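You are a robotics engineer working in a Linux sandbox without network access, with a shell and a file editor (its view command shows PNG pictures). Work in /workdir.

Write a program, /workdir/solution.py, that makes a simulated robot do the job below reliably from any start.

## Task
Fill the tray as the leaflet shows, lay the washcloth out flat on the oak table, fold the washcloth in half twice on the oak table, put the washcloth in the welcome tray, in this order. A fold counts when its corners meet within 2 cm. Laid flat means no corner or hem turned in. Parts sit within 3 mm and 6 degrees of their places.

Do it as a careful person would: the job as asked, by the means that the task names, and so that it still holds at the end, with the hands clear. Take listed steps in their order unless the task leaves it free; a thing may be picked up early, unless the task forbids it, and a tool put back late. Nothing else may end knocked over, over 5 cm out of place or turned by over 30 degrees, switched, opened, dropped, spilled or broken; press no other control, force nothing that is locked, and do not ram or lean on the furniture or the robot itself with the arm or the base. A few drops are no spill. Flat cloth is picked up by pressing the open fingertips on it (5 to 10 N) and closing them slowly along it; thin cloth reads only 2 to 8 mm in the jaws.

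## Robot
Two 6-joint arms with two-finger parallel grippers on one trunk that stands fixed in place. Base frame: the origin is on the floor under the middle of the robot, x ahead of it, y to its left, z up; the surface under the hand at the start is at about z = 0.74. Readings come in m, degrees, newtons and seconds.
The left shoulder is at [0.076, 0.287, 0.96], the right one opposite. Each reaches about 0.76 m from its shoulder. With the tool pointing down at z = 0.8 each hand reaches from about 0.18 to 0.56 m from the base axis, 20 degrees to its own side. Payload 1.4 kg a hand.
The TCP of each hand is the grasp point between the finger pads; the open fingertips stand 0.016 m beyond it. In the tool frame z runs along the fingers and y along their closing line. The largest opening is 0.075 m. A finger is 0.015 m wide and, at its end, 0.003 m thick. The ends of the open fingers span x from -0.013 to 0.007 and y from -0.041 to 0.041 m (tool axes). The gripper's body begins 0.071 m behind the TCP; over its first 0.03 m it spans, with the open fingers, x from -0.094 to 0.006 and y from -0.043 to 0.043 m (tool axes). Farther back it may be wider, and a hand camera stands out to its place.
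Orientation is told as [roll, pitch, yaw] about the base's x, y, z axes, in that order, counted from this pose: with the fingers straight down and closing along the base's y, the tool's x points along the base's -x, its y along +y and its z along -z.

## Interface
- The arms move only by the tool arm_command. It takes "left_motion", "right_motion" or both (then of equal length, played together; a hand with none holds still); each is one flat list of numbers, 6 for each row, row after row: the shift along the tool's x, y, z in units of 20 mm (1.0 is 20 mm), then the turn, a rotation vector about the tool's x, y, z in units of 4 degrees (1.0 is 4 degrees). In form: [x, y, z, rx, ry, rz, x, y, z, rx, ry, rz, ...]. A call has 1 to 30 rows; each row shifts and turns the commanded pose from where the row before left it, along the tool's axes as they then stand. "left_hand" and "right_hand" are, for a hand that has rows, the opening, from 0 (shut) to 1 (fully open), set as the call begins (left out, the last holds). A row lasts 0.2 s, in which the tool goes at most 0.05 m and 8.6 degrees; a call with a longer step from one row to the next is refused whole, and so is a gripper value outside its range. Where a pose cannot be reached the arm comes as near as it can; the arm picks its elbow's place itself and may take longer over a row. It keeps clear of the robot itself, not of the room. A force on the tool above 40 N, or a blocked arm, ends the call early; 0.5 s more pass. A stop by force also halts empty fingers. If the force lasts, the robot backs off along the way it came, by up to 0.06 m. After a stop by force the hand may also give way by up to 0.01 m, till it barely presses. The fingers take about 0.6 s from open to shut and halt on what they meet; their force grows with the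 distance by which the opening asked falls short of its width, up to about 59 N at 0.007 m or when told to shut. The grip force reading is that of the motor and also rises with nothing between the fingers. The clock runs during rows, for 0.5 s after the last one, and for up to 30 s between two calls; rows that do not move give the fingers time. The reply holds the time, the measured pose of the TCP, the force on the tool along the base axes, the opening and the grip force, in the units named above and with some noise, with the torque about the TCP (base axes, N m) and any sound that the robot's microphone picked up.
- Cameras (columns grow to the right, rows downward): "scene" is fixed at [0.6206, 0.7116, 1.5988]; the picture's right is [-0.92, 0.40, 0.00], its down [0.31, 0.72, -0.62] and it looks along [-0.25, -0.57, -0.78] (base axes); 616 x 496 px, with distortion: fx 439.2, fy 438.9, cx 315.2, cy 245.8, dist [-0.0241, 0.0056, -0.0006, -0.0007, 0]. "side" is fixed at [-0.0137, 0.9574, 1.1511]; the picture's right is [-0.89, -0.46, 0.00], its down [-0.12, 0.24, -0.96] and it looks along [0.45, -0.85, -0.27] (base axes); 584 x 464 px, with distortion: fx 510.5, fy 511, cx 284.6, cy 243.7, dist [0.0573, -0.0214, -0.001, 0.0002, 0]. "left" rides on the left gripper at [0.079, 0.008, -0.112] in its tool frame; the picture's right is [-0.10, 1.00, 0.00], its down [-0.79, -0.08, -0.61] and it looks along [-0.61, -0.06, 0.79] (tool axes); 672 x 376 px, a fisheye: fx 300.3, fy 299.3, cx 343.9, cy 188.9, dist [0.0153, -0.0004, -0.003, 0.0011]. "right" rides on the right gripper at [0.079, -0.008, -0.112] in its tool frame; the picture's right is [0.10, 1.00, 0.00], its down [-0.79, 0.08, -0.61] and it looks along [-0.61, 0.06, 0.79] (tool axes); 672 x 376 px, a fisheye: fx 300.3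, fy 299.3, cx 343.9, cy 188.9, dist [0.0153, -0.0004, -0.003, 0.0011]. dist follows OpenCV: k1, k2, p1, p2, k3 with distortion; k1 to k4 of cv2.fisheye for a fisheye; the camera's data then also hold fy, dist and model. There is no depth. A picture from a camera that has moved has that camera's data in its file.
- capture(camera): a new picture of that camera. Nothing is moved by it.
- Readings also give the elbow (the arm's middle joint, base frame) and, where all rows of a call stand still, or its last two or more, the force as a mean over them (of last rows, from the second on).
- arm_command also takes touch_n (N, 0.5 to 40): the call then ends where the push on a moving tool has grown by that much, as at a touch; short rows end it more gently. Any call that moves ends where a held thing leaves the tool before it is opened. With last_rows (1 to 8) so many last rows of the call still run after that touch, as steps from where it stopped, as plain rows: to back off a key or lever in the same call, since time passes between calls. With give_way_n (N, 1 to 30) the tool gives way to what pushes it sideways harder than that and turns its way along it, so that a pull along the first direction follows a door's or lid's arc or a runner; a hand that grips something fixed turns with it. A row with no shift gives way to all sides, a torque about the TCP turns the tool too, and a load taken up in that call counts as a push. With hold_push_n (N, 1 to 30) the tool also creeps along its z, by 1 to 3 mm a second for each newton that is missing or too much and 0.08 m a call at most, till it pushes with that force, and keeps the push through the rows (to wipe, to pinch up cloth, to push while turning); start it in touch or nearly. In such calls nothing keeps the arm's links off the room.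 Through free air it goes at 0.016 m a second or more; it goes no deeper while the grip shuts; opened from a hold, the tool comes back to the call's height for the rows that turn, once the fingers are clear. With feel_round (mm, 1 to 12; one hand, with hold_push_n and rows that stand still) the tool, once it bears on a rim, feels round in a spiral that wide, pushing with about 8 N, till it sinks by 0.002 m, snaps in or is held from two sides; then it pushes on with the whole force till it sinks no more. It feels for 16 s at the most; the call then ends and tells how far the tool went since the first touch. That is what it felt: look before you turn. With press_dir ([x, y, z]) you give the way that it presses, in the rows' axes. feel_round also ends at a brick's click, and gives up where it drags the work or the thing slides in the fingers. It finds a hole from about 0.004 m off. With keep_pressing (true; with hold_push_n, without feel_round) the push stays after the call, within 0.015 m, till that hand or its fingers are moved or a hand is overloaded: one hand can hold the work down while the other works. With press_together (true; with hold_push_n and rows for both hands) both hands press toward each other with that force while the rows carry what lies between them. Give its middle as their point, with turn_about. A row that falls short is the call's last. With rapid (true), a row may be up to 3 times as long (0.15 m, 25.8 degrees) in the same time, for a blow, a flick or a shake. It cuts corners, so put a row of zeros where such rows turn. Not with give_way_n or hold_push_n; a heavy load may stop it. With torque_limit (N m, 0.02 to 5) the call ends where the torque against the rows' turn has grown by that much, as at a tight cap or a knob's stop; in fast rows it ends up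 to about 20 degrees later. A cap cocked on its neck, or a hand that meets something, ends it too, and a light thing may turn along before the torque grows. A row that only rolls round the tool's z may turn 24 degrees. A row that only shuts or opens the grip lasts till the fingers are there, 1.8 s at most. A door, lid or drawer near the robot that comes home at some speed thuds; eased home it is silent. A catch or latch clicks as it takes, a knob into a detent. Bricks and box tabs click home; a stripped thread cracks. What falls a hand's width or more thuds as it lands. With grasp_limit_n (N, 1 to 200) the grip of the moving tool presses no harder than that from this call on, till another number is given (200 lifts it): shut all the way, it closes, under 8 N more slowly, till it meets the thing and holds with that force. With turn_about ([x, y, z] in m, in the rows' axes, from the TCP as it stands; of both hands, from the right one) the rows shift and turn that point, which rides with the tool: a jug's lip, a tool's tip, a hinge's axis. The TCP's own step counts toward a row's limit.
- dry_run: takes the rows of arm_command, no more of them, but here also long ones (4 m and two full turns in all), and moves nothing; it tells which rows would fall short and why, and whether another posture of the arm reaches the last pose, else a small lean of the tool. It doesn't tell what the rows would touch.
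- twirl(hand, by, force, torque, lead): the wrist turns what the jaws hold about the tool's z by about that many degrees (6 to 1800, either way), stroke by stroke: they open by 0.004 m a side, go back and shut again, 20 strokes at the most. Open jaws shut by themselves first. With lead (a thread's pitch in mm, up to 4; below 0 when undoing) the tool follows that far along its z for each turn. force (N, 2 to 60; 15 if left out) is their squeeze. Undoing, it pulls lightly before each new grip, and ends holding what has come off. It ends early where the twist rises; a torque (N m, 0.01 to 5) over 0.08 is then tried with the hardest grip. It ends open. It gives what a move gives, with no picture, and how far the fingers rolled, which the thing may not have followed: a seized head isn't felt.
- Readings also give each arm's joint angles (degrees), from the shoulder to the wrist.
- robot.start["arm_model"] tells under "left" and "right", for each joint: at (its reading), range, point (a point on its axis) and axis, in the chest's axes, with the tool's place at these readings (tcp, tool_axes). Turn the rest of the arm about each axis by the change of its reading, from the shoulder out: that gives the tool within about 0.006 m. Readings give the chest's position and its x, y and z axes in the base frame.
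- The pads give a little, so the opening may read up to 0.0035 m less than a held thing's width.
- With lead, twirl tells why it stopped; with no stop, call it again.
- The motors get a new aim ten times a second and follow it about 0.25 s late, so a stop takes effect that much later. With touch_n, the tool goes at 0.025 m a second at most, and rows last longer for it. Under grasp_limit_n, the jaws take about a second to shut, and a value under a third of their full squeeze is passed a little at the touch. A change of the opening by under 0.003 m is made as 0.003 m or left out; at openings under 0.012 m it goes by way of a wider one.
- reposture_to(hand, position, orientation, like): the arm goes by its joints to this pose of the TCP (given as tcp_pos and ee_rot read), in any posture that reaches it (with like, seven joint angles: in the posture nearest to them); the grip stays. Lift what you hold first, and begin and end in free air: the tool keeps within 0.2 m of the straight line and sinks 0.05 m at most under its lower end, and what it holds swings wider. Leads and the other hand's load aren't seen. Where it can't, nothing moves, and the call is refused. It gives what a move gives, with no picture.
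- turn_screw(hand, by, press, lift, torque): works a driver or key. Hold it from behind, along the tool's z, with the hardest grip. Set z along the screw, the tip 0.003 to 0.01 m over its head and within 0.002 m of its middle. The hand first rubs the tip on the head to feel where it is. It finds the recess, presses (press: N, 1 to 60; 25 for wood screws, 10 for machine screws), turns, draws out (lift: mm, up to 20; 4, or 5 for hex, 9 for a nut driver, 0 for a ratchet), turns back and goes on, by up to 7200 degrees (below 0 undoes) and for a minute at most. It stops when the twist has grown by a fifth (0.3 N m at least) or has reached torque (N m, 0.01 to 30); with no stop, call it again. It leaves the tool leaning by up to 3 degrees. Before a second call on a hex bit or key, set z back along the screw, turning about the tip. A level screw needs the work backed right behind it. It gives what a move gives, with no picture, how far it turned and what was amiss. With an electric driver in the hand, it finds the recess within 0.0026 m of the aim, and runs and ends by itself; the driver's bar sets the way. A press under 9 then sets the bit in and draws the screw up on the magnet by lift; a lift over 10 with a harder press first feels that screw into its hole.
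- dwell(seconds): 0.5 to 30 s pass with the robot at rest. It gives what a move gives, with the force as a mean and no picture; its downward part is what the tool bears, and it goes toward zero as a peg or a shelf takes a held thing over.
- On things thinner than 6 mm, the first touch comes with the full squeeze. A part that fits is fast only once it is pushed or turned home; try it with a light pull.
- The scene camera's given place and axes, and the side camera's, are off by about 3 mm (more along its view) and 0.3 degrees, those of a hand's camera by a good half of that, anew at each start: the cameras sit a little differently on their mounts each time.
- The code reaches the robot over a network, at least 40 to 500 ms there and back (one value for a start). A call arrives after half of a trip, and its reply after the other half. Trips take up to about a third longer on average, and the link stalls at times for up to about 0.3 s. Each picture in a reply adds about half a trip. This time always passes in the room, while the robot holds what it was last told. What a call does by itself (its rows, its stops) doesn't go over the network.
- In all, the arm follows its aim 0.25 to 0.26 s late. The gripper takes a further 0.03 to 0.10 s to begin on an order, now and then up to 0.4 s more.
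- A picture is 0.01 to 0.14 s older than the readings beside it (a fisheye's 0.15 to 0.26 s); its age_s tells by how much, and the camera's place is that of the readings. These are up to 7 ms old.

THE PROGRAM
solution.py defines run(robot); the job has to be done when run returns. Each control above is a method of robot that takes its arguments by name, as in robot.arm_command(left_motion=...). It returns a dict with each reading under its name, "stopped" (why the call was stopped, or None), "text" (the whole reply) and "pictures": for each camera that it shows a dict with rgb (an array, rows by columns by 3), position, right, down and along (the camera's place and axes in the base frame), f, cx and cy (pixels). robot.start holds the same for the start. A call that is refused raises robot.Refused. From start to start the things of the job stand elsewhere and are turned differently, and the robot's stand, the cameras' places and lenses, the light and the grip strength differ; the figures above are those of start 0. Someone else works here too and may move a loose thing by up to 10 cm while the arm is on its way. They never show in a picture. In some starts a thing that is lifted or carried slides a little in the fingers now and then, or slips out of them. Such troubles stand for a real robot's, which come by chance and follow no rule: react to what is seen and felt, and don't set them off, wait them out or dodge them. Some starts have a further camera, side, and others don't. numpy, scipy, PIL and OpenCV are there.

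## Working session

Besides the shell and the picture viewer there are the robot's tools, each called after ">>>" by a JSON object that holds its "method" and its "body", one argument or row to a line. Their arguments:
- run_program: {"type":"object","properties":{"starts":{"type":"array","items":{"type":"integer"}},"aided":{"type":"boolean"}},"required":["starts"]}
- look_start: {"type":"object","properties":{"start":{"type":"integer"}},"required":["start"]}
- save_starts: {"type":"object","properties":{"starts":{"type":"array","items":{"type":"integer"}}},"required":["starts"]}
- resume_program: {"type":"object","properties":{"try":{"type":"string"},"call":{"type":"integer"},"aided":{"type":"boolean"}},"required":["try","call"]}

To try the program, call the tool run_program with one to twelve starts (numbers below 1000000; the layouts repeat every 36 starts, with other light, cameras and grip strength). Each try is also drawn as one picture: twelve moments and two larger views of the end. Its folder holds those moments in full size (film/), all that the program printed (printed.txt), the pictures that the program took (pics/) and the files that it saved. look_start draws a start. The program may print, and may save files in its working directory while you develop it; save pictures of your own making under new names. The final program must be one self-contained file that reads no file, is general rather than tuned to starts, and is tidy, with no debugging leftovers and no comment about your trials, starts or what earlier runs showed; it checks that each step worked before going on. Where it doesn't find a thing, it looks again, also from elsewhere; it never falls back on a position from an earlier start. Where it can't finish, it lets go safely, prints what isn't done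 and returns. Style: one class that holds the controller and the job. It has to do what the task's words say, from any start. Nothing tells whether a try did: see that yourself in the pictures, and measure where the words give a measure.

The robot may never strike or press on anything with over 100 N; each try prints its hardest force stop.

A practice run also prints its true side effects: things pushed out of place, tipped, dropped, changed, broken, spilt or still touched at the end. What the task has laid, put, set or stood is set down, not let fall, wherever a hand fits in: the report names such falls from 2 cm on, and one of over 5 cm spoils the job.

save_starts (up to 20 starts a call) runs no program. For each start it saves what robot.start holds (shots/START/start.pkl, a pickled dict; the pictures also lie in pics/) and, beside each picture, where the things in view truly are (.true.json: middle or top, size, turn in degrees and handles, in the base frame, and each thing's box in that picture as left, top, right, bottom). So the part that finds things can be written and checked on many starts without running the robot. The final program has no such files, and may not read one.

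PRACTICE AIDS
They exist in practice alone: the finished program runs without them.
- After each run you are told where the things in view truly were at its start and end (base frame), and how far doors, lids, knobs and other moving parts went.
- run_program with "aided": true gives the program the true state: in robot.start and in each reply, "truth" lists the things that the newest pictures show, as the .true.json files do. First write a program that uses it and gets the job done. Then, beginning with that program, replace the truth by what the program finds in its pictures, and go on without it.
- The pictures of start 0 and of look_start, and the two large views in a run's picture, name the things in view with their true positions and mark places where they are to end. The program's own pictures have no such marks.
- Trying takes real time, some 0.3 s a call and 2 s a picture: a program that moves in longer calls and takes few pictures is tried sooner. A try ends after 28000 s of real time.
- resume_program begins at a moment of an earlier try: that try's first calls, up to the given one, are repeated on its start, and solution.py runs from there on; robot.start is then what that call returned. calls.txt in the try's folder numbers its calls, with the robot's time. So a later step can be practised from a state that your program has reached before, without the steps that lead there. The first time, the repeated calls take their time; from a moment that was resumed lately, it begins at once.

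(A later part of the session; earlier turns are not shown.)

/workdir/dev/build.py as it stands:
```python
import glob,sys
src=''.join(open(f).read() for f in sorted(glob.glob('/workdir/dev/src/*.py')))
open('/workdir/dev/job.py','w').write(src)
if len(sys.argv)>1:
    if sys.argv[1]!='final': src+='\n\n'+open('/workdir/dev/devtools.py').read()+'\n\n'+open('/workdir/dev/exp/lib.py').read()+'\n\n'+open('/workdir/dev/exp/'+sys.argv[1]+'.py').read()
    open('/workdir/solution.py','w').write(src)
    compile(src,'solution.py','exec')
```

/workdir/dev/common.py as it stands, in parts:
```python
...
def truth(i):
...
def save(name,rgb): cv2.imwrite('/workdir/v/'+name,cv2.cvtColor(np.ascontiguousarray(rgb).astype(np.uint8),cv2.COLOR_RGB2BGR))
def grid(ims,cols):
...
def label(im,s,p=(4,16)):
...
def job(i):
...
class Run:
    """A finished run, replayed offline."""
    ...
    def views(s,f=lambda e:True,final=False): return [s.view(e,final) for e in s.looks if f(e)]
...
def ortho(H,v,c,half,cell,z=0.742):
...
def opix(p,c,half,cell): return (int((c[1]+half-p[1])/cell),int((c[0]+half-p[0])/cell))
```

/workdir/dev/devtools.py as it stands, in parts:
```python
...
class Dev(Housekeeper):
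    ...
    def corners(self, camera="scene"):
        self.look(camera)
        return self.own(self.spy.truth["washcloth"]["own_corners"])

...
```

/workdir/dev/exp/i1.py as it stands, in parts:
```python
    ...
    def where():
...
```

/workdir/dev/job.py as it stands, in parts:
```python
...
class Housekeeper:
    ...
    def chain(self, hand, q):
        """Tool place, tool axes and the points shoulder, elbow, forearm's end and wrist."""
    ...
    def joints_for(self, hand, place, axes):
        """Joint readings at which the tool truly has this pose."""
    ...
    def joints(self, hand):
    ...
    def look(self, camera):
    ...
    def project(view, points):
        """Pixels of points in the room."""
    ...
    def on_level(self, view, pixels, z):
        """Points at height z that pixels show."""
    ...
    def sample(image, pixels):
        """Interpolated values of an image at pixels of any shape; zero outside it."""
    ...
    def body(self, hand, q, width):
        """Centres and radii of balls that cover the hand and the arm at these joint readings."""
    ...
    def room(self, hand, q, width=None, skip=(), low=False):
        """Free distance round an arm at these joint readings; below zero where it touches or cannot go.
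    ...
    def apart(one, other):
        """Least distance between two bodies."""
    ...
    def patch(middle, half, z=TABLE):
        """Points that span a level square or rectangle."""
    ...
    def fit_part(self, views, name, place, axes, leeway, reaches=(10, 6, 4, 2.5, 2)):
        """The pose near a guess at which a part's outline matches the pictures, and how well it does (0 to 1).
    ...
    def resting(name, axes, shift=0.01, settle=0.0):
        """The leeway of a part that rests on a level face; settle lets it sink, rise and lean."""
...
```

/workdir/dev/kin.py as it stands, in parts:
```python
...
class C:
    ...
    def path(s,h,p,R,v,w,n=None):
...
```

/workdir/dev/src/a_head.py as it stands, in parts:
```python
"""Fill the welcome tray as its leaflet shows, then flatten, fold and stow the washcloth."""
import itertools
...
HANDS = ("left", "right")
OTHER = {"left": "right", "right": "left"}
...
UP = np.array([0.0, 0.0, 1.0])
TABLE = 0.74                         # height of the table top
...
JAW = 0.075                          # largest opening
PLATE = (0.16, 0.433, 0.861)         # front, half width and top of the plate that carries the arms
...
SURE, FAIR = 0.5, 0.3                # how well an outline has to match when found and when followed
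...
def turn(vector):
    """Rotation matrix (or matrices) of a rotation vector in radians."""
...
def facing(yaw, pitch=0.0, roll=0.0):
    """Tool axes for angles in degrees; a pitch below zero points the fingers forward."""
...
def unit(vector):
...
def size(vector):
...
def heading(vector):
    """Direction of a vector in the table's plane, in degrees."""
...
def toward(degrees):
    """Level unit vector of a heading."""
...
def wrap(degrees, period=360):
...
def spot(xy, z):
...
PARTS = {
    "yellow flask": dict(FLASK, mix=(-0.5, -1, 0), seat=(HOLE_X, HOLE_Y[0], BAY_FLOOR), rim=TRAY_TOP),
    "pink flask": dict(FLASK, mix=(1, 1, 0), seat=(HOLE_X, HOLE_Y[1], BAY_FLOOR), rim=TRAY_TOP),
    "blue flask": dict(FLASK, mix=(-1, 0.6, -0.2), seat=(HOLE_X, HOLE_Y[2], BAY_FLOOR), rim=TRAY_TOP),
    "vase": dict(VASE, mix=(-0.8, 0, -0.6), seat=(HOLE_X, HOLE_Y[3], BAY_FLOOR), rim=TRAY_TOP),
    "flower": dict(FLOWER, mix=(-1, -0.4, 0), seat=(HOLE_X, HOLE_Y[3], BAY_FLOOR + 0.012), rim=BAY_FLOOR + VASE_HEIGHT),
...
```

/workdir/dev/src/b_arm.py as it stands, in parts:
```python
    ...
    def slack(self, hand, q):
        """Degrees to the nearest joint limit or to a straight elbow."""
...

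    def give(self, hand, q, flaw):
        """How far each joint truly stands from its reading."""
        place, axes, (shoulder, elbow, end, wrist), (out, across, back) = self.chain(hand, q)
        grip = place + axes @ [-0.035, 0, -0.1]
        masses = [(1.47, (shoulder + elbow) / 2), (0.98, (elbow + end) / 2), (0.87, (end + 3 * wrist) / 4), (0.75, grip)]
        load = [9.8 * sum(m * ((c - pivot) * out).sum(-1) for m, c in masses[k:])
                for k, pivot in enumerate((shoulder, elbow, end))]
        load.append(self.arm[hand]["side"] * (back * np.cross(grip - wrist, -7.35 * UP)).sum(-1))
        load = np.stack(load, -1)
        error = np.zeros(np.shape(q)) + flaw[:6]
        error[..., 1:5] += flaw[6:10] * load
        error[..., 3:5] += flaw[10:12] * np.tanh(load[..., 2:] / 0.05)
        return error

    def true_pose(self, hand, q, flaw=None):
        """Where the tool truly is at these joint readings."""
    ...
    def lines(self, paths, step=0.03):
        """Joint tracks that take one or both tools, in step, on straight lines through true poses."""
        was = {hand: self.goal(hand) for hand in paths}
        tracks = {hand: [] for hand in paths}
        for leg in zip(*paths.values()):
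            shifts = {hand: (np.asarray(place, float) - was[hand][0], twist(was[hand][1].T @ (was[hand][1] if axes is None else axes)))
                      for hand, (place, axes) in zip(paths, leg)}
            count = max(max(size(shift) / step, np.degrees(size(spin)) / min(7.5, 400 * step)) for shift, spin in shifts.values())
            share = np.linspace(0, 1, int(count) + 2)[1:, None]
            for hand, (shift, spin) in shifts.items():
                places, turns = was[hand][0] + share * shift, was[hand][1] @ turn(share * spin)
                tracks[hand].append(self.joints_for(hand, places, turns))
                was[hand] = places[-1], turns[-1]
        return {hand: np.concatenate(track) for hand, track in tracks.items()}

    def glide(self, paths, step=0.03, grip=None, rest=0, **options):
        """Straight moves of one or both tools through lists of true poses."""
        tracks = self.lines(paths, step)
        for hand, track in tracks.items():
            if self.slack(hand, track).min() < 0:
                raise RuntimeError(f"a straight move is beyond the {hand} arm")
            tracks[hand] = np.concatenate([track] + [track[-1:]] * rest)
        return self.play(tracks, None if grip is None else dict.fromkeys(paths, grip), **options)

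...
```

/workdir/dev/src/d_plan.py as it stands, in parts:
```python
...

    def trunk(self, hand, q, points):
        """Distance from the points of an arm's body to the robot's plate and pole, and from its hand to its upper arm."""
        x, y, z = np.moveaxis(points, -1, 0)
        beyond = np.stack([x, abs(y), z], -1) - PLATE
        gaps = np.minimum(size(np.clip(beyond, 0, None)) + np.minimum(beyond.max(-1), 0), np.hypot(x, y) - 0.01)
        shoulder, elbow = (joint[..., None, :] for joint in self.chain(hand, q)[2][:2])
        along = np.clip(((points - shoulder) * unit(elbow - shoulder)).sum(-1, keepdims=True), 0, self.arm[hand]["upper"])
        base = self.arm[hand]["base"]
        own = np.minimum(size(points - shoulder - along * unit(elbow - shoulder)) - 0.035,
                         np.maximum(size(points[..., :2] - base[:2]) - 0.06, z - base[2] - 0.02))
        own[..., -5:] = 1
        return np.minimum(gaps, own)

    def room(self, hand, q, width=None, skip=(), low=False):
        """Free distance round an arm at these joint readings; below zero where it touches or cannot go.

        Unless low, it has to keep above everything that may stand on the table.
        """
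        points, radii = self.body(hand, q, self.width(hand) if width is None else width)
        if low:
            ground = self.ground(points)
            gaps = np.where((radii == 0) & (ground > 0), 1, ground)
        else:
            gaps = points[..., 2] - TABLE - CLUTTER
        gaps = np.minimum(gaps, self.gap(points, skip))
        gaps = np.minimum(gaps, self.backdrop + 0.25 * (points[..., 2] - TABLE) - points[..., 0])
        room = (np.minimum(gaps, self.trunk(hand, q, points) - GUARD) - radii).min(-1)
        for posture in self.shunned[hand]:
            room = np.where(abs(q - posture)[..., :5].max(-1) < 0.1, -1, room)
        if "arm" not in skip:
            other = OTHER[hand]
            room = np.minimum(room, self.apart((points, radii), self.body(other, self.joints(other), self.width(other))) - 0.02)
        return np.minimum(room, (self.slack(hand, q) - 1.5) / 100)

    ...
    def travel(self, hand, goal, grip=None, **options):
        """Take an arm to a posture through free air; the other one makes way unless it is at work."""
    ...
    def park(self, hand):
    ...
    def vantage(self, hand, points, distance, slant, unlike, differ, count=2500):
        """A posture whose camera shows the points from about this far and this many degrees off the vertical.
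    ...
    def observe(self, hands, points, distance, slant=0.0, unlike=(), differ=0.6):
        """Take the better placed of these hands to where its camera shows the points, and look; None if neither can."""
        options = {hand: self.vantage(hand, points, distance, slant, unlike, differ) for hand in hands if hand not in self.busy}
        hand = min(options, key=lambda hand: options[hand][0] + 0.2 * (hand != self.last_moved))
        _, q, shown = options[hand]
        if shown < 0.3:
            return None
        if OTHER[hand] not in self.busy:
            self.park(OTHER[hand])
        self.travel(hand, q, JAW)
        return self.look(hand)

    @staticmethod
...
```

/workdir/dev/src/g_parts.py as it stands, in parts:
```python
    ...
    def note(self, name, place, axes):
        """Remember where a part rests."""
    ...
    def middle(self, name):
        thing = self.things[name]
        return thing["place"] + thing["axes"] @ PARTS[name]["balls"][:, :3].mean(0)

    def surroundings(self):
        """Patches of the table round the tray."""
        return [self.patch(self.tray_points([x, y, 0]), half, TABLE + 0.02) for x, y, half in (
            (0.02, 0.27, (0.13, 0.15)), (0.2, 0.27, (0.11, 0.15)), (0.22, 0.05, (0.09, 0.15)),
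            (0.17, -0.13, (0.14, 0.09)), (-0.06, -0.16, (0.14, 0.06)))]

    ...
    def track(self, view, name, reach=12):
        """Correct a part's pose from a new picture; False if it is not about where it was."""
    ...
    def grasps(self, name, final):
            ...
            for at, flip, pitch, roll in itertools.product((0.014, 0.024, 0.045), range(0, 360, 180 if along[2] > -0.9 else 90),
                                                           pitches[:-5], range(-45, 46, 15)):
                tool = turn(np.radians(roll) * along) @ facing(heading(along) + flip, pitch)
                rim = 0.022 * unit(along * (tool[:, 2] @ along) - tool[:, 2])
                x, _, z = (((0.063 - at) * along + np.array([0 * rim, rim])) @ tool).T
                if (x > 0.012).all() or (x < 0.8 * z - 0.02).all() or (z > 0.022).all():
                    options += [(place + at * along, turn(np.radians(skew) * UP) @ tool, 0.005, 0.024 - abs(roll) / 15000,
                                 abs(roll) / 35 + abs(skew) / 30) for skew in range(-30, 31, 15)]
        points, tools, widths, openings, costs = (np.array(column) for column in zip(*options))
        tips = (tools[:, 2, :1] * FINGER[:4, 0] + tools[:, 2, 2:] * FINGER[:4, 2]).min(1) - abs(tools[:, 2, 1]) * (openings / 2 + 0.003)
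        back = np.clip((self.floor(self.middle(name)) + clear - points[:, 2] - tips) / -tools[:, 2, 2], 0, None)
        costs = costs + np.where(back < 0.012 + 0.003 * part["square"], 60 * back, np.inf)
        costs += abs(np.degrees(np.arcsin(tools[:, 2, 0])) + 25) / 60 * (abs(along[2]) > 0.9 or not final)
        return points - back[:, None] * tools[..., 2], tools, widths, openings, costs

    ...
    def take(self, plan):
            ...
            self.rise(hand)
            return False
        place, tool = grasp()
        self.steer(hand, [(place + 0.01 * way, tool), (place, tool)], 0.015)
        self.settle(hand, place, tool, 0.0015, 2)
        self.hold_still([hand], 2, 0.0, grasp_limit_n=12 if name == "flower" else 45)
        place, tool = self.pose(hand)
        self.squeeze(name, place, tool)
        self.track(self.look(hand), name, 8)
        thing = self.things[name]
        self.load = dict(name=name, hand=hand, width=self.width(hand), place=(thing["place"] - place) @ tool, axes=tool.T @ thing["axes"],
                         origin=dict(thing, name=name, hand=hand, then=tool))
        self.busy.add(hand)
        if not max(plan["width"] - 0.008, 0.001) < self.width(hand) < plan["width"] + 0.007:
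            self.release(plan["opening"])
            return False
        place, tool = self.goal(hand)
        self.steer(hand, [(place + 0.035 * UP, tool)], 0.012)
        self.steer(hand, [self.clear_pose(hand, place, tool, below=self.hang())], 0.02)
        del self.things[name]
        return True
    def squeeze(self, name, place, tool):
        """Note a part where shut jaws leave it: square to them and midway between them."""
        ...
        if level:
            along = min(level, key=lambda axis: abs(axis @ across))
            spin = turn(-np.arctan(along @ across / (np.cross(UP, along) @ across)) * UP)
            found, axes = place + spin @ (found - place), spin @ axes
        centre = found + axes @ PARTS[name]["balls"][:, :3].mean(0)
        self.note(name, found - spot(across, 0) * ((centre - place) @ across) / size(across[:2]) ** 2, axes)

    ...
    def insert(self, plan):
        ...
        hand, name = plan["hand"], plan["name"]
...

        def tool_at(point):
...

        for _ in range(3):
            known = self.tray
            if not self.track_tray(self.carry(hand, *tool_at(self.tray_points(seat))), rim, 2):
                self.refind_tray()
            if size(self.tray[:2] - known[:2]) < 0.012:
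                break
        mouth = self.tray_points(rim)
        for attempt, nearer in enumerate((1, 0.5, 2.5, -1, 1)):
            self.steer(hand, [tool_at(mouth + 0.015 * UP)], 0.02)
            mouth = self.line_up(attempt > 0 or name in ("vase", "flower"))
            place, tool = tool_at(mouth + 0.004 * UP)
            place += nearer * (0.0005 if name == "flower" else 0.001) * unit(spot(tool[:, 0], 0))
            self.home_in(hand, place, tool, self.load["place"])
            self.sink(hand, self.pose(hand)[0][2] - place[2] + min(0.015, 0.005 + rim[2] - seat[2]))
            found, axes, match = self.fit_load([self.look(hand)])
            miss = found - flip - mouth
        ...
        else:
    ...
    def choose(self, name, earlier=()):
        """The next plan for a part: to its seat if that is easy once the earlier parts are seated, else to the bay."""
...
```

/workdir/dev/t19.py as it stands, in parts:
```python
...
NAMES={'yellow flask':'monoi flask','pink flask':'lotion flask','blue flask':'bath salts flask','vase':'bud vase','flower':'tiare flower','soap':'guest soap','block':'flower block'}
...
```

```bash
cd /workdir/dev; cat > t32.py <<'E'
from common import *; from job import *
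H=job(35); H.backdrop=2
for i in (1,28,30,31,35,6):
    T=truth(i); f=T['tiare flower']; c=np.array(f['centre']); a=toward(f['yaw']-95)*.966+[0,0,.259]
    head=c+.0305*a; foot=c-.0335*a
    Hh=job(i)
    print(i,'head',head,'foot',foot,'hd',wrap(f['yaw']-95),{h:(size((head-Hh.arm[h]['base'])[:2]).round(3),heading(head-Hh.arm[h]['base']).round(),size((foot-Hh.arm[h]['base'])[:2]).round(3)) for h in HANDS},T.get('flower block',{}).get('centre'))
print(H.arm['left'])
for width in (0.06,0.02):
  for z in (0.015,0.025,0.035):
    out=[]
    for roll in (0,30,60,90,120):
        best=(0,0)
        for pitch in range(-40,-91,-5):
            r=np.arange(.6,.8,.002); tool=facing(0,pitch)@turn(np.radians(roll)*UP)
            P=spot(H.arm['left']['base'],TABLE+z)+r[:,None]*[1,0,0]
            q=H.joints_for('left',P,np.broadcast_to(tool,(len(r),3,3)))
            ok=H.room('left',q,width,['arm'],low=True)>0.001
            if ok.any() and r[ok].max()>best[0]: best=(round(r[ok].max(),3),pitch)
        out.append(f'{roll}:{best[0]}@{best[1]}')
    print(width,z,out)
E
python3 t32.py
```

```text
1 head [0.646 0.134 0.759] foot [0.707 0.136 0.742] hd -179.0 {'left': (np.float64(0.608), np.float64(-16.0), np.float64(0.668)), 'right': (np.float64(0.729), np.float64(37.0), np.float64(0.78))} None
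28 head [ 0.668 -0.028  0.759] foot [0.718 0.008 0.742] hd -144.0 {'left': (np.float64(0.691), np.float64(-28.0), np.float64(0.72)), 'right': (np.float64(0.666), np.float64(24.0), np.float64(0.727))} None
30 head [0.617 0.029 0.759] foot [0.672 0.058 0.742] hd -152.0 {'left': (np.float64(0.619), np.float64(-26.0), np.float64(0.658)), 'right': (np.float64(0.647), np.float64(31.0), np.float64(0.709))} [0.585, 0.061, 0.754]
31 head [ 0.671 -0.198  0.759] foot [ 0.732 -0.202  0.742] hd 177.0 {'left': (np.float64(0.788), np.float64(-39.0), np.float64(0.839)), 'right': (np.float64(0.619), np.float64(9.0), np.float64(0.68))} None
35 head [0.747 0.109 0.759] foot [0.755 0.048 0.742] hd 97.0 {'left': (np.float64(0.713), np.float64(-16.0), np.float64(0.739)), 'right': (np.float64(0.8), np.float64(31.0), np.float64(0.777))} None
6 head [0.502 0.053 0.759] foot [0.456 0.011 0.742] hd 42.0 {'left': (np.float64(0.506), np.float64(-29.0), np.float64(0.49)), 'right': (np.float64(0.565), np.float64(39.0), np.float64(0.504))} [0.625, 0.005, 0.754]
{'side': -1, 'range': array([[-2.583,  3.019],
       [-1.536,  2.059],
       [ 0.035,  3.054],
       [-1.536,  1.536],
       [ 0.035,  3.107],
       [-2.059,  2.059]]), 'base': array([0.06, 0.3 , 0.96]), 'lead': np.float64(0.020021238722916217), 'upper': np.float64(0.2639821395473564), 'fore': np.float64(0.25217497893327956), 'link': np.float64(0.07400306792378328), 'kink': np.float64(0.24024967352877824), 'wrist': array([-0.044, -0.   , -0.166])}
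0.06 0.015 ['0:0.672@-45', '30:0@0', '60:0@0', '90:0@0', '120:0@0']
0.06 0.025 ['0:0.69@-50', '30:0.708@-55', '60:0@0', '90:0@0', '120:0@0']
0.06 0.035 ['0:0.706@-55', '30:0.722@-60', '60:0.744@-70', '90:0.702@-45', '120:0@0']
0.02 0.015 ['0:0.672@-45', '30:0@0', '60:0@0', '90:0@0', '120:0@0']
0.02 0.025 ['0:0.69@-50', '30:0.708@-55', '60:0.736@-65', '90:0.748@-75', '120:0@0']
0.02 0.035 ['0:0.706@-55', '30:0.722@-60', '60:0.744@-70', '90:0.75@-80', '120:0@0']
```

```bash
cd /workdir/dev; cat > t33.py <<'E'
from common import *; from job import *
import glob,os
for run in sorted(glob.glob('/workdir/runs/0[12]*')):
    if not os.path.exists(run+'/log.pkl') or '020' in run: continue
    d=pickle.load(open(run+'/log.pkl','rb'))
    for e in d['log']:
        r=e.get('reply') or {}
        t=[(k[:5],v) for k,v in r.items() if 'out of reach' in k]
        if t and 'other arm' in t[0][1]:
            R=Run(os.path.basename(run)); H=R.H; H.now=r
            B={h:H.body(h,H.joints(h),H.width(h)) for h in HANDS}
            h=t[0][0].strip(); o=OTHER[h]
            D=size(B[h][0][:,None]-B[o][0])-B[h][1][:,None]-B[o][1]; i,j=np.unravel_index(D.argmin(),D.shape)
            out=[]
            for a,b in ((h,o),(o,h)):
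                sh,el=H.chain(b,H.joints(b))[2][:2]; P=B[a][0]
                al=np.clip((P-sh)@unit(el-sh),0,.264); d1=size(P-sh-al[:,None]*unit(el-sh))-B[a][1]
                d2=size((P-H.arm[b]['base'])[:,:2])-B[a][1]
                out+=[d1.min().round(3),d1.argmin(),al[d1.argmin()].round(2),d2.min().round(3)]
            print(os.path.basename(run),e['n'],h,'apart',H.apart(B[h],B[o]).round(3),D.min().round(3),i,j,'upper',*out)
E
python3 t33.py; sed -n '/plan vase True/,/plan flower/p' ../runs/021_start12/notes.txt | grep -v miss | cut -c1-120 | head -30; sed -n '/plan soap True/,$p' ../runs/021_start32/notes.txt | grep -v miss | cut -c1-120 | head
```

```text
021_start10 23 left apart 0.139 0.139 48 44 upper 0.041 43 0.0 0.035 0.374 44 0.26 0.575
021_start12 78 right apart 0.022 0.013 46 11 upper 0.42 44 0.26 0.495 0.095 32 0.26 0.317
021_start12 207 left apart 0.051 0.029 18 11 upper 0.334 47 0.26 0.445 0.349 47 0.26 0.545
021_start19 74 right apart 0.059 0.059 45 30 upper 0.386 45 0.26 0.504 0.125 29 0.26 0.226
021_start2 23 left apart 0.13 0.13 30 43 upper 0.061 24 0.0 0.059 0.387 44 0.26 0.576
[172 t=283] plan vase True right 2.023 pitch -40.03 yaw 13.16
[174 t=285]   track vase True [2.  0.2 0. ] err [-1.3  1.4  0.4]
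[176 t=286]   track vase True [ 4. -1.  0.] err [2.7 0.5 0.4]
[180 t=291]   track vase True [4.  2.8 0. ] err [7.2 3.6 0.4]
[180 t=291] a straight move is beyond the right arm
[186 t=298] search vase
[192 t=313] plan vase True right 1.632 pitch -44.93 yaw 13.27
[194 t=318]   track vase True [-0.5 -0.2  0. ] err [-2.4  1.5  0.9]
[196 t=319]   track vase True [ 1.  -0.5  0. ] err [-1.5  1.   0.9]
[200 t=324]   track vase True [2.1 2.2 0. ] err [1.6 0.5 0.9]
[204 t=329]   load 1 [ 0.8 -0.1  1.5] [ 0.2  2.  -0.1] w 29
[206 t=332]   load 1 [-0.3  0.   0.5] [ 0.  0. -0.] w 29
[207 t=338] the left arm was stopped on its way
[208 t=341]    true [-5. -1. 28.  1.] -> [-6. -2. 78.  1.]
[218 t=358]   track vase True [-3.4 -0.2  0. ] err [-1.   2.6  0.9]
[218 t=358] search vase
[225 t=376] plan vase True right 1.544 pitch -44.99 yaw 11.61
[228 t=386]   track vase True [-0.5  0.1  0. ] err [-0.7  1.1  1.3]
[230 t=388]   track vase True [-0.3 -0.7  0. ] err [-1.   0.4  1.3]
[235 t=394]   track vase True [1.  2.3 0. ] err [0.2 1.2 1.3]
[239 t=399]   load 1 [-0.6 -0.2  0.8] [ 0.  -0.1 -0. ] w 29
[241 t=401]   load 1 [-0.3 -0.3  1.7] [ 0.   0.1 -0. ] w 29
[244 t=407]   load 2 [ 0.9 -0.3 -0.8] [0.2 3.9 0.1] w 29
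[247 t=412]    true [-2. -2. 21.  4.] -> [-1. -1.  5.  4.]
[248 t=412] insert vase 0 at [ -0.0321   0.0814 -12.0874] 0.3155 0.822
[249 t=413]    true [-1. -1.  5.  4.] -> [-1. -1.  1.  4.]
[249 t=413] left 0.000404
[254 t=418] plan flower True right 1.21 pitch -35.04 yaw 50.12
[220 t=396] plan soap True right 2.323 pitch -24.99 yaw -0.4516
[222 t=400]   track soap False [0. 0. 0.] err [ 0. -1. -1.]
[222 t=400] search soap
[226 t=409] plan soap True right 2.38 pitch -24.95 yaw -0.4725
[228 t=412]   track soap False [0. 0. 0.] err [ 1.7 -0.9 -0.3]
[228 t=412] search soap
[236 t=430] plan soap True right 2.142 pitch -24.93 yaw -0.4435
[238 t=433]   track soap True [3.7 4.2 0. ] err [3.9 1.9 0.9]
[240 t=436]   track soap True [ 1.1 -0.5  0. ] err [5.  1.5 0.9]
[244 t=442]   track soap True [-0.8  1.1  0. ] err [8.2 2.2 0.9]
```

```bash
cd /workdir/dev; python3 - <<'E'
def sub(path, old, new, count=1):
    s=open(path).read()
    assert s.count(old)>=1, old
    open(path,'w').write(s.replace(old,new,count))
d='src/d_plan.py'
s=open(d).read()
i=s.index('    def trunk(self'); j=s.index('    def room(self')
s=s[:i]+'''    def trunk(self, hand, q, points):
        """Distance from the points of an arm's body to the robot's plate and pole and to both upper arms."""
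        x, y, z = np.moveaxis(points, -1, 0)
        beyond = np.stack([x, abs(y), z], -1) - PLATE
        gaps = np.minimum(size(np.clip(beyond, 0, None)) + np.minimum(beyond.max(-1), 0), np.hypot(x, y) - 0.01)
        own = self.upper_arm(hand, q, points)
        own[..., -5:] = 1
        return np.minimum(np.minimum(gaps, own), self.upper_arm(OTHER[hand], self.joints(OTHER[hand]), points) - 0.035)

    def upper_arm(self, hand, q, points):
        """Distance from points to an arm's base and upper arm."""
        shoulder, elbow = (joint[..., None, :] for joint in self.chain(hand, q)[2][:2])
        along = np.clip(((points - shoulder) * unit(elbow - shoulder)).sum(-1, keepdims=True), 0, self.arm[hand]["upper"])
        base = self.arm[hand]["base"]
        return np.minimum(size(points - shoulder - along * unit(elbow - shoulder)) - 0.035,
                          np.maximum(size(points[..., :2] - base[:2]) - 0.06, points[..., 2] - base[2] - 0.02))

'''+s[j:]
open(d,'w').write(s)
sub(d,"self.width(other))) - 0.02)","self.width(other))) - 0.05)")
sub(d,'''        options = {hand: self.vantage(hand, points, distance, slant, unlike, differ) for hand in hands if hand not in self.busy}
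        hand = min(options, key=lambda hand: options[hand][0] + 0.2 * (hand != self.last_moved))
        _, q, shown = options[hand]
        if shown < 0.3:
            return None
        if OTHER[hand] not in self.busy:
            self.park(OTHER[hand])
        self.travel(hand, q, JAW)
        return self.look(hand)
''','''        for _ in range(3):
            options = {hand: self.vantage(hand, points, distance, slant, unlike, differ) for hand in hands if hand not in self.busy}
            hand = min(options, key=lambda hand: options[hand][0] + 0.2 * (hand != self.last_moved))
            _, q, shown = options[hand]
            if shown < 0.3:
                break
            try:
                if OTHER[hand] not in self.busy:
                    self.park(OTHER[hand])
                self.travel(hand, q, JAW)
                return self.look(hand)
            except RuntimeError:
                self.shunned[hand].append(q)
        return None
''')
b='src/b_arm.py'
sub(b,'''                tracks[hand].append(self.joints_for(hand, places, turns))
''','''                tracks[hand].append(self.within_range(hand, self.joints_for(hand, places, turns)))
                if size(self.true_pose(hand, tracks[hand][-1])[0] - places).max() > 0.012:
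                    raise RuntimeError(f"a straight move is beyond the {hand} arm")
''')
sub(b,'''            if self.slack(hand, track).min() < 0:
                raise RuntimeError(f"a straight move is beyond the {hand} arm")
''','')
sub(b,'''    def give(self''','''    def within_range(self, hand, q):
        low, high = self.arm[hand]["range"].T
        return np.clip(q, np.maximum(low + 0.005, np.where(np.arange(6) == 2, self.arm[hand]["kink"] + 0.11, -9)), high - 0.005)

    def give(self''')
g='src/g_parts.py'
sub(g,'''        self.track(self.look(hand), name, 8)
        thing = self.things[name]
        self.load = dict(name=name, hand=hand, width=self.width(hand), place=(thing["place"] - place) @ tool, axes=tool.T @ thing["axes"],
                         origin=dict(thing, name=name, hand=hand, then=tool))
''','''        thing = self.things[name]
        leeway = self.resting(name, thing["axes"], 0.0015) * [1, 1, 3, 1, 1, 0.3]
        found, axes, match = self.fit_part([self.look(hand)], name, thing["place"], thing["axes"], leeway, (8, 6, 4, 2.5, 2))
        if match < FAIR:
            found, axes = thing["place"], thing["axes"]
        self.load = dict(name=name, hand=hand, width=self.width(hand), place=(found - place) @ tool, axes=tool.T @ axes,
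                         origin=dict(name=name, hand=hand, place=spot(found, thing["place"][2]), axes=axes, then=tool))
''')
sub(g,'''            along = min(level, key=lambda axis: abs(axis @ across))
            spin = turn(-np.arctan(along @ across / (np.cross(UP, along) @ across)) * UP)
            found, axes = place + spin @ (found - place), spin @ axes
        centre = found + axes @ PARTS[name]["balls"][:, :3].mean(0)
''','''            along = min(level + [np.cross(UP, level[0])], key=lambda axis: abs(unit(axis) @ across))
            spin = turn(-np.arctan(along @ across / (np.cross(UP, along) @ across)) * UP)
            found, axes = place + spin @ (found - place), spin @ axes
        centre = found + axes[:, 2] * (PARTS[name]["grip"] if name == "flower" else PARTS[name]["balls"][:, 2].mean())
''')
sub(g,'''        points, tools, widths, openings, costs = (np.array(column) for column in zip(*options))
''','''            for skew, pitch, roll in itertools.product(range(-30, 31, 15) if along[2] > -0.9 else [], range(-65, -34, 5), (-30, -15, 0, 15, 30)):
                tool = turn(np.radians(skew) * UP) @ turn(np.radians(roll) * along) @ facing(heading(along), pitch)
                back = turn(np.radians(skew) * UP) @ turn(np.radians(roll) * along) @ facing(heading(along) + 180, pitch)
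                options += [(point + 0.004 * UP, axes, 0.041, 0.068, 3 + abs(skew) / 15 + abs(roll) / 30) for axes in (tool, back)]
                for side in (-1, 1):
                    tool = turn(np.radians(skew) * UP) @ facing(heading(along) + 90 * side, 0, -15 * side) @ turn([0, np.radians(pitch), 0])
                    options += [(point - 0.02 * tool[:, 2] + 0.002 * UP, tool, 0.005, 0.04, 3 + abs(skew) / 15)] * (roll == 0)
        points, tools, widths, openings, costs = (np.array(column) for column in zip(*options))
''')
sub(g,"enumerate((1, 0.5, 2.5, -1, 1))","enumerate((1, 1.5, 3, -1, 0.5, 4.5))")
E
python3 build.py; cat > t34.py <<'E'
from common import *; from job import *
from t19 import NAMES
import sys
for i in map(int,sys.argv[1:]):
    H=job(i);T=truth(i); t=np.array(T['welcome tray top']['top'][:2])+[.047,0]; H.tray=np.r_[t,0]; H.backdrop=t[0]+.34
    for n,tn in NAMES.items():
        if tn not in T: continue
        c=np.array(T[tn]['centre']); A=turn([0,0,np.radians(T[tn]['yaw'])])
        if n=='flower' and T[tn]['tilt']>10:
            A=turn([0,0,np.radians(T[tn]['yaw']-95)])@turn([0,np.radians(75),0]); H.note(n,c-.0335*A[:,2],A)
        else: H.note(n,spot(c,TABLE),A)
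    for sh in (0,.005,.01,.015):
        th=dict(H.things['flower']); H.note('flower',th['place']+[sh,0,0],th['axes'])
        p=H.choose('flower'); A=th['axes']
        print(i,sh,p and (p['hand'],round(p['cost'],1),p['width'],p['offset'].round(3),'y.along',(A@p['tool'])[:,1]@A[:,2],'z',(A@p['tool'])[:,2].round(2)))
        H.things['flower']=th
E
python3 t34.py 28 30 35 31
```

```text
28 0 ('right', np.float64(5.9), np.float64(0.041), array([-0.   , -0.   ,  0.064]), 'y.along', np.float64(-9.956728695826395e-17), 'z', array([ 0.57,  0.42, -0.71]))
28 0.005 ('right', np.float64(7.2), np.float64(0.041), array([-0.004, -0.   ,  0.065]), 'y.along', np.float64(-5.600070657765914e-17), 'z', array([ 0.65,  0.31, -0.69]))
28 0.01 ('right', np.float64(7.7), np.float64(0.041), array([-0.004, -0.   ,  0.065]), 'y.along', np.float64(-5.600070657765914e-17), 'z', array([ 0.65,  0.31, -0.69]))
28 0.015 ('right', np.float64(8.2), np.float64(0.041), array([-0.004, -0.   ,  0.065]), 'y.along', np.float64(1.3388232461413141e-17), 'z', array([ 0.69,  0.36, -0.63]))
30 0 ('left', np.float64(7.5), np.float64(0.005), array([-0.007, -0.004,  0.049]), 'y.along', np.float64(0.40151132734195916), 'z', array([ 0.39, -0.31, -0.87]))
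30 0.005 ('left', np.float64(7.7), np.float64(0.005), array([-0.007, -0.004,  0.049]), 'y.along', np.float64(0.40151132734195916), 'z', array([ 0.39, -0.31, -0.87]))
30 0.01 ('left', np.float64(7.8), np.float64(0.005), array([-0.007, -0.004,  0.049]), 'y.along', np.float64(0.40151132734195916), 'z', array([ 0.39, -0.31, -0.87]))
30 0.015 ('left', np.float64(7.5), np.float64(0.005), array([-0.007, -0.007,  0.051]), 'y.along', np.float64(0.3178227645734216), 'z', array([ 0.58, -0.38, -0.72]))
35 0 ('left', np.float64(11.7), np.float64(0.005), array([-0.011,  0.016,  0.073]), 'y.along', np.float64(0.8750000000000006), 'z', array([ 0.81, -0.18, -0.55]))
35 0.005 ('left', np.float64(11.9), np.float64(0.005), array([-0.011,  0.016,  0.073]), 'y.along', np.float64(0.8750000000000006), 'z', array([ 0.81, -0.18, -0.55]))
35 0.01 ('left', np.float64(12.4), np.float64(0.005), array([-0.011,  0.016,  0.073]), 'y.along', np.float64(0.8750000000000006), 'z', array([ 0.81, -0.18, -0.55]))
35 0.015 None
31 0 ('right', np.float64(4.1), np.float64(0.041), array([-0.   , -0.   ,  0.064]), 'y.along', np.float64(-8.001174598808749e-16), 'z', array([ 0.57, -0.03, -0.82]))
31 0.005 ('right', np.float64(4.5), np.float64(0.041), array([-0.   , -0.   ,  0.064]), 'y.along', np.float64(-8.001174598808749e-16), 'z', array([ 0.57, -0.03, -0.82]))
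31 0.01 ('right', np.float64(5.1), np.float64(0.041), array([-0.   , -0.   ,  0.064]), 'y.along', np.float64(-7.9183162755626e-16), 'z', array([ 0.64, -0.03, -0.77]))
31 0.015 ('right', np.float64(5.2), np.float64(0.041), array([-0.   , -0.   ,  0.064]), 'y.along', np.float64(-7.9183162755626e-16), 'z', array([ 0.64, -0.03, -0.77]))
```

```bash
cd /workdir/dev; sed -i 's/point - 0.02 \* tool\[:, 2\] + 0.002 \* UP/point - 0.022 * tool[:, 2] + 0.002 * UP/' src/g_parts.py; python3 build.py; cat > t35.py <<'E'
from common import *; from job import *
import sys
ims=[]
for run in sys.argv[1:]:
    R=Run(run);H=R.H;s=int(run.split('start')[1])%36;T=truth(s)
    C=R.own(T['washcloth']['own_corners']); c=C.mean(0)
    V=R.views(lambda e:e['camera'] in HANDS and e['tag'] in ('cal','survey'),True)
    P=H.patch(c,.13)
    v=max(V,key=lambda v:(H.sample(v['free'],H.project(v,P))>.9).mean()*2+unit(v['place']-c)[2])
    im=ortho(H,v,c,.18,.001,.75); im=(255*(im/255.)**.7).astype(np.uint8)
    for k,p in enumerate(C):
        q=H.on_level(v,H.project(v,p),.75); cv2.circle(im,opix(q,c,.18,.001),5,(255,255,0),1); cv2.putText(im,str(k),opix(q+[.005,-.005,0],c,.18,.001),0,.5,(255,255,0),1)
    ims.append(label(im,s))
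save('a.png',grid(ims,4))
E
python3 t35.py 021_start{1,6,12,14,17,19,28,30,32,34} 019_start3 019_start4
```

```text
(no output)
```

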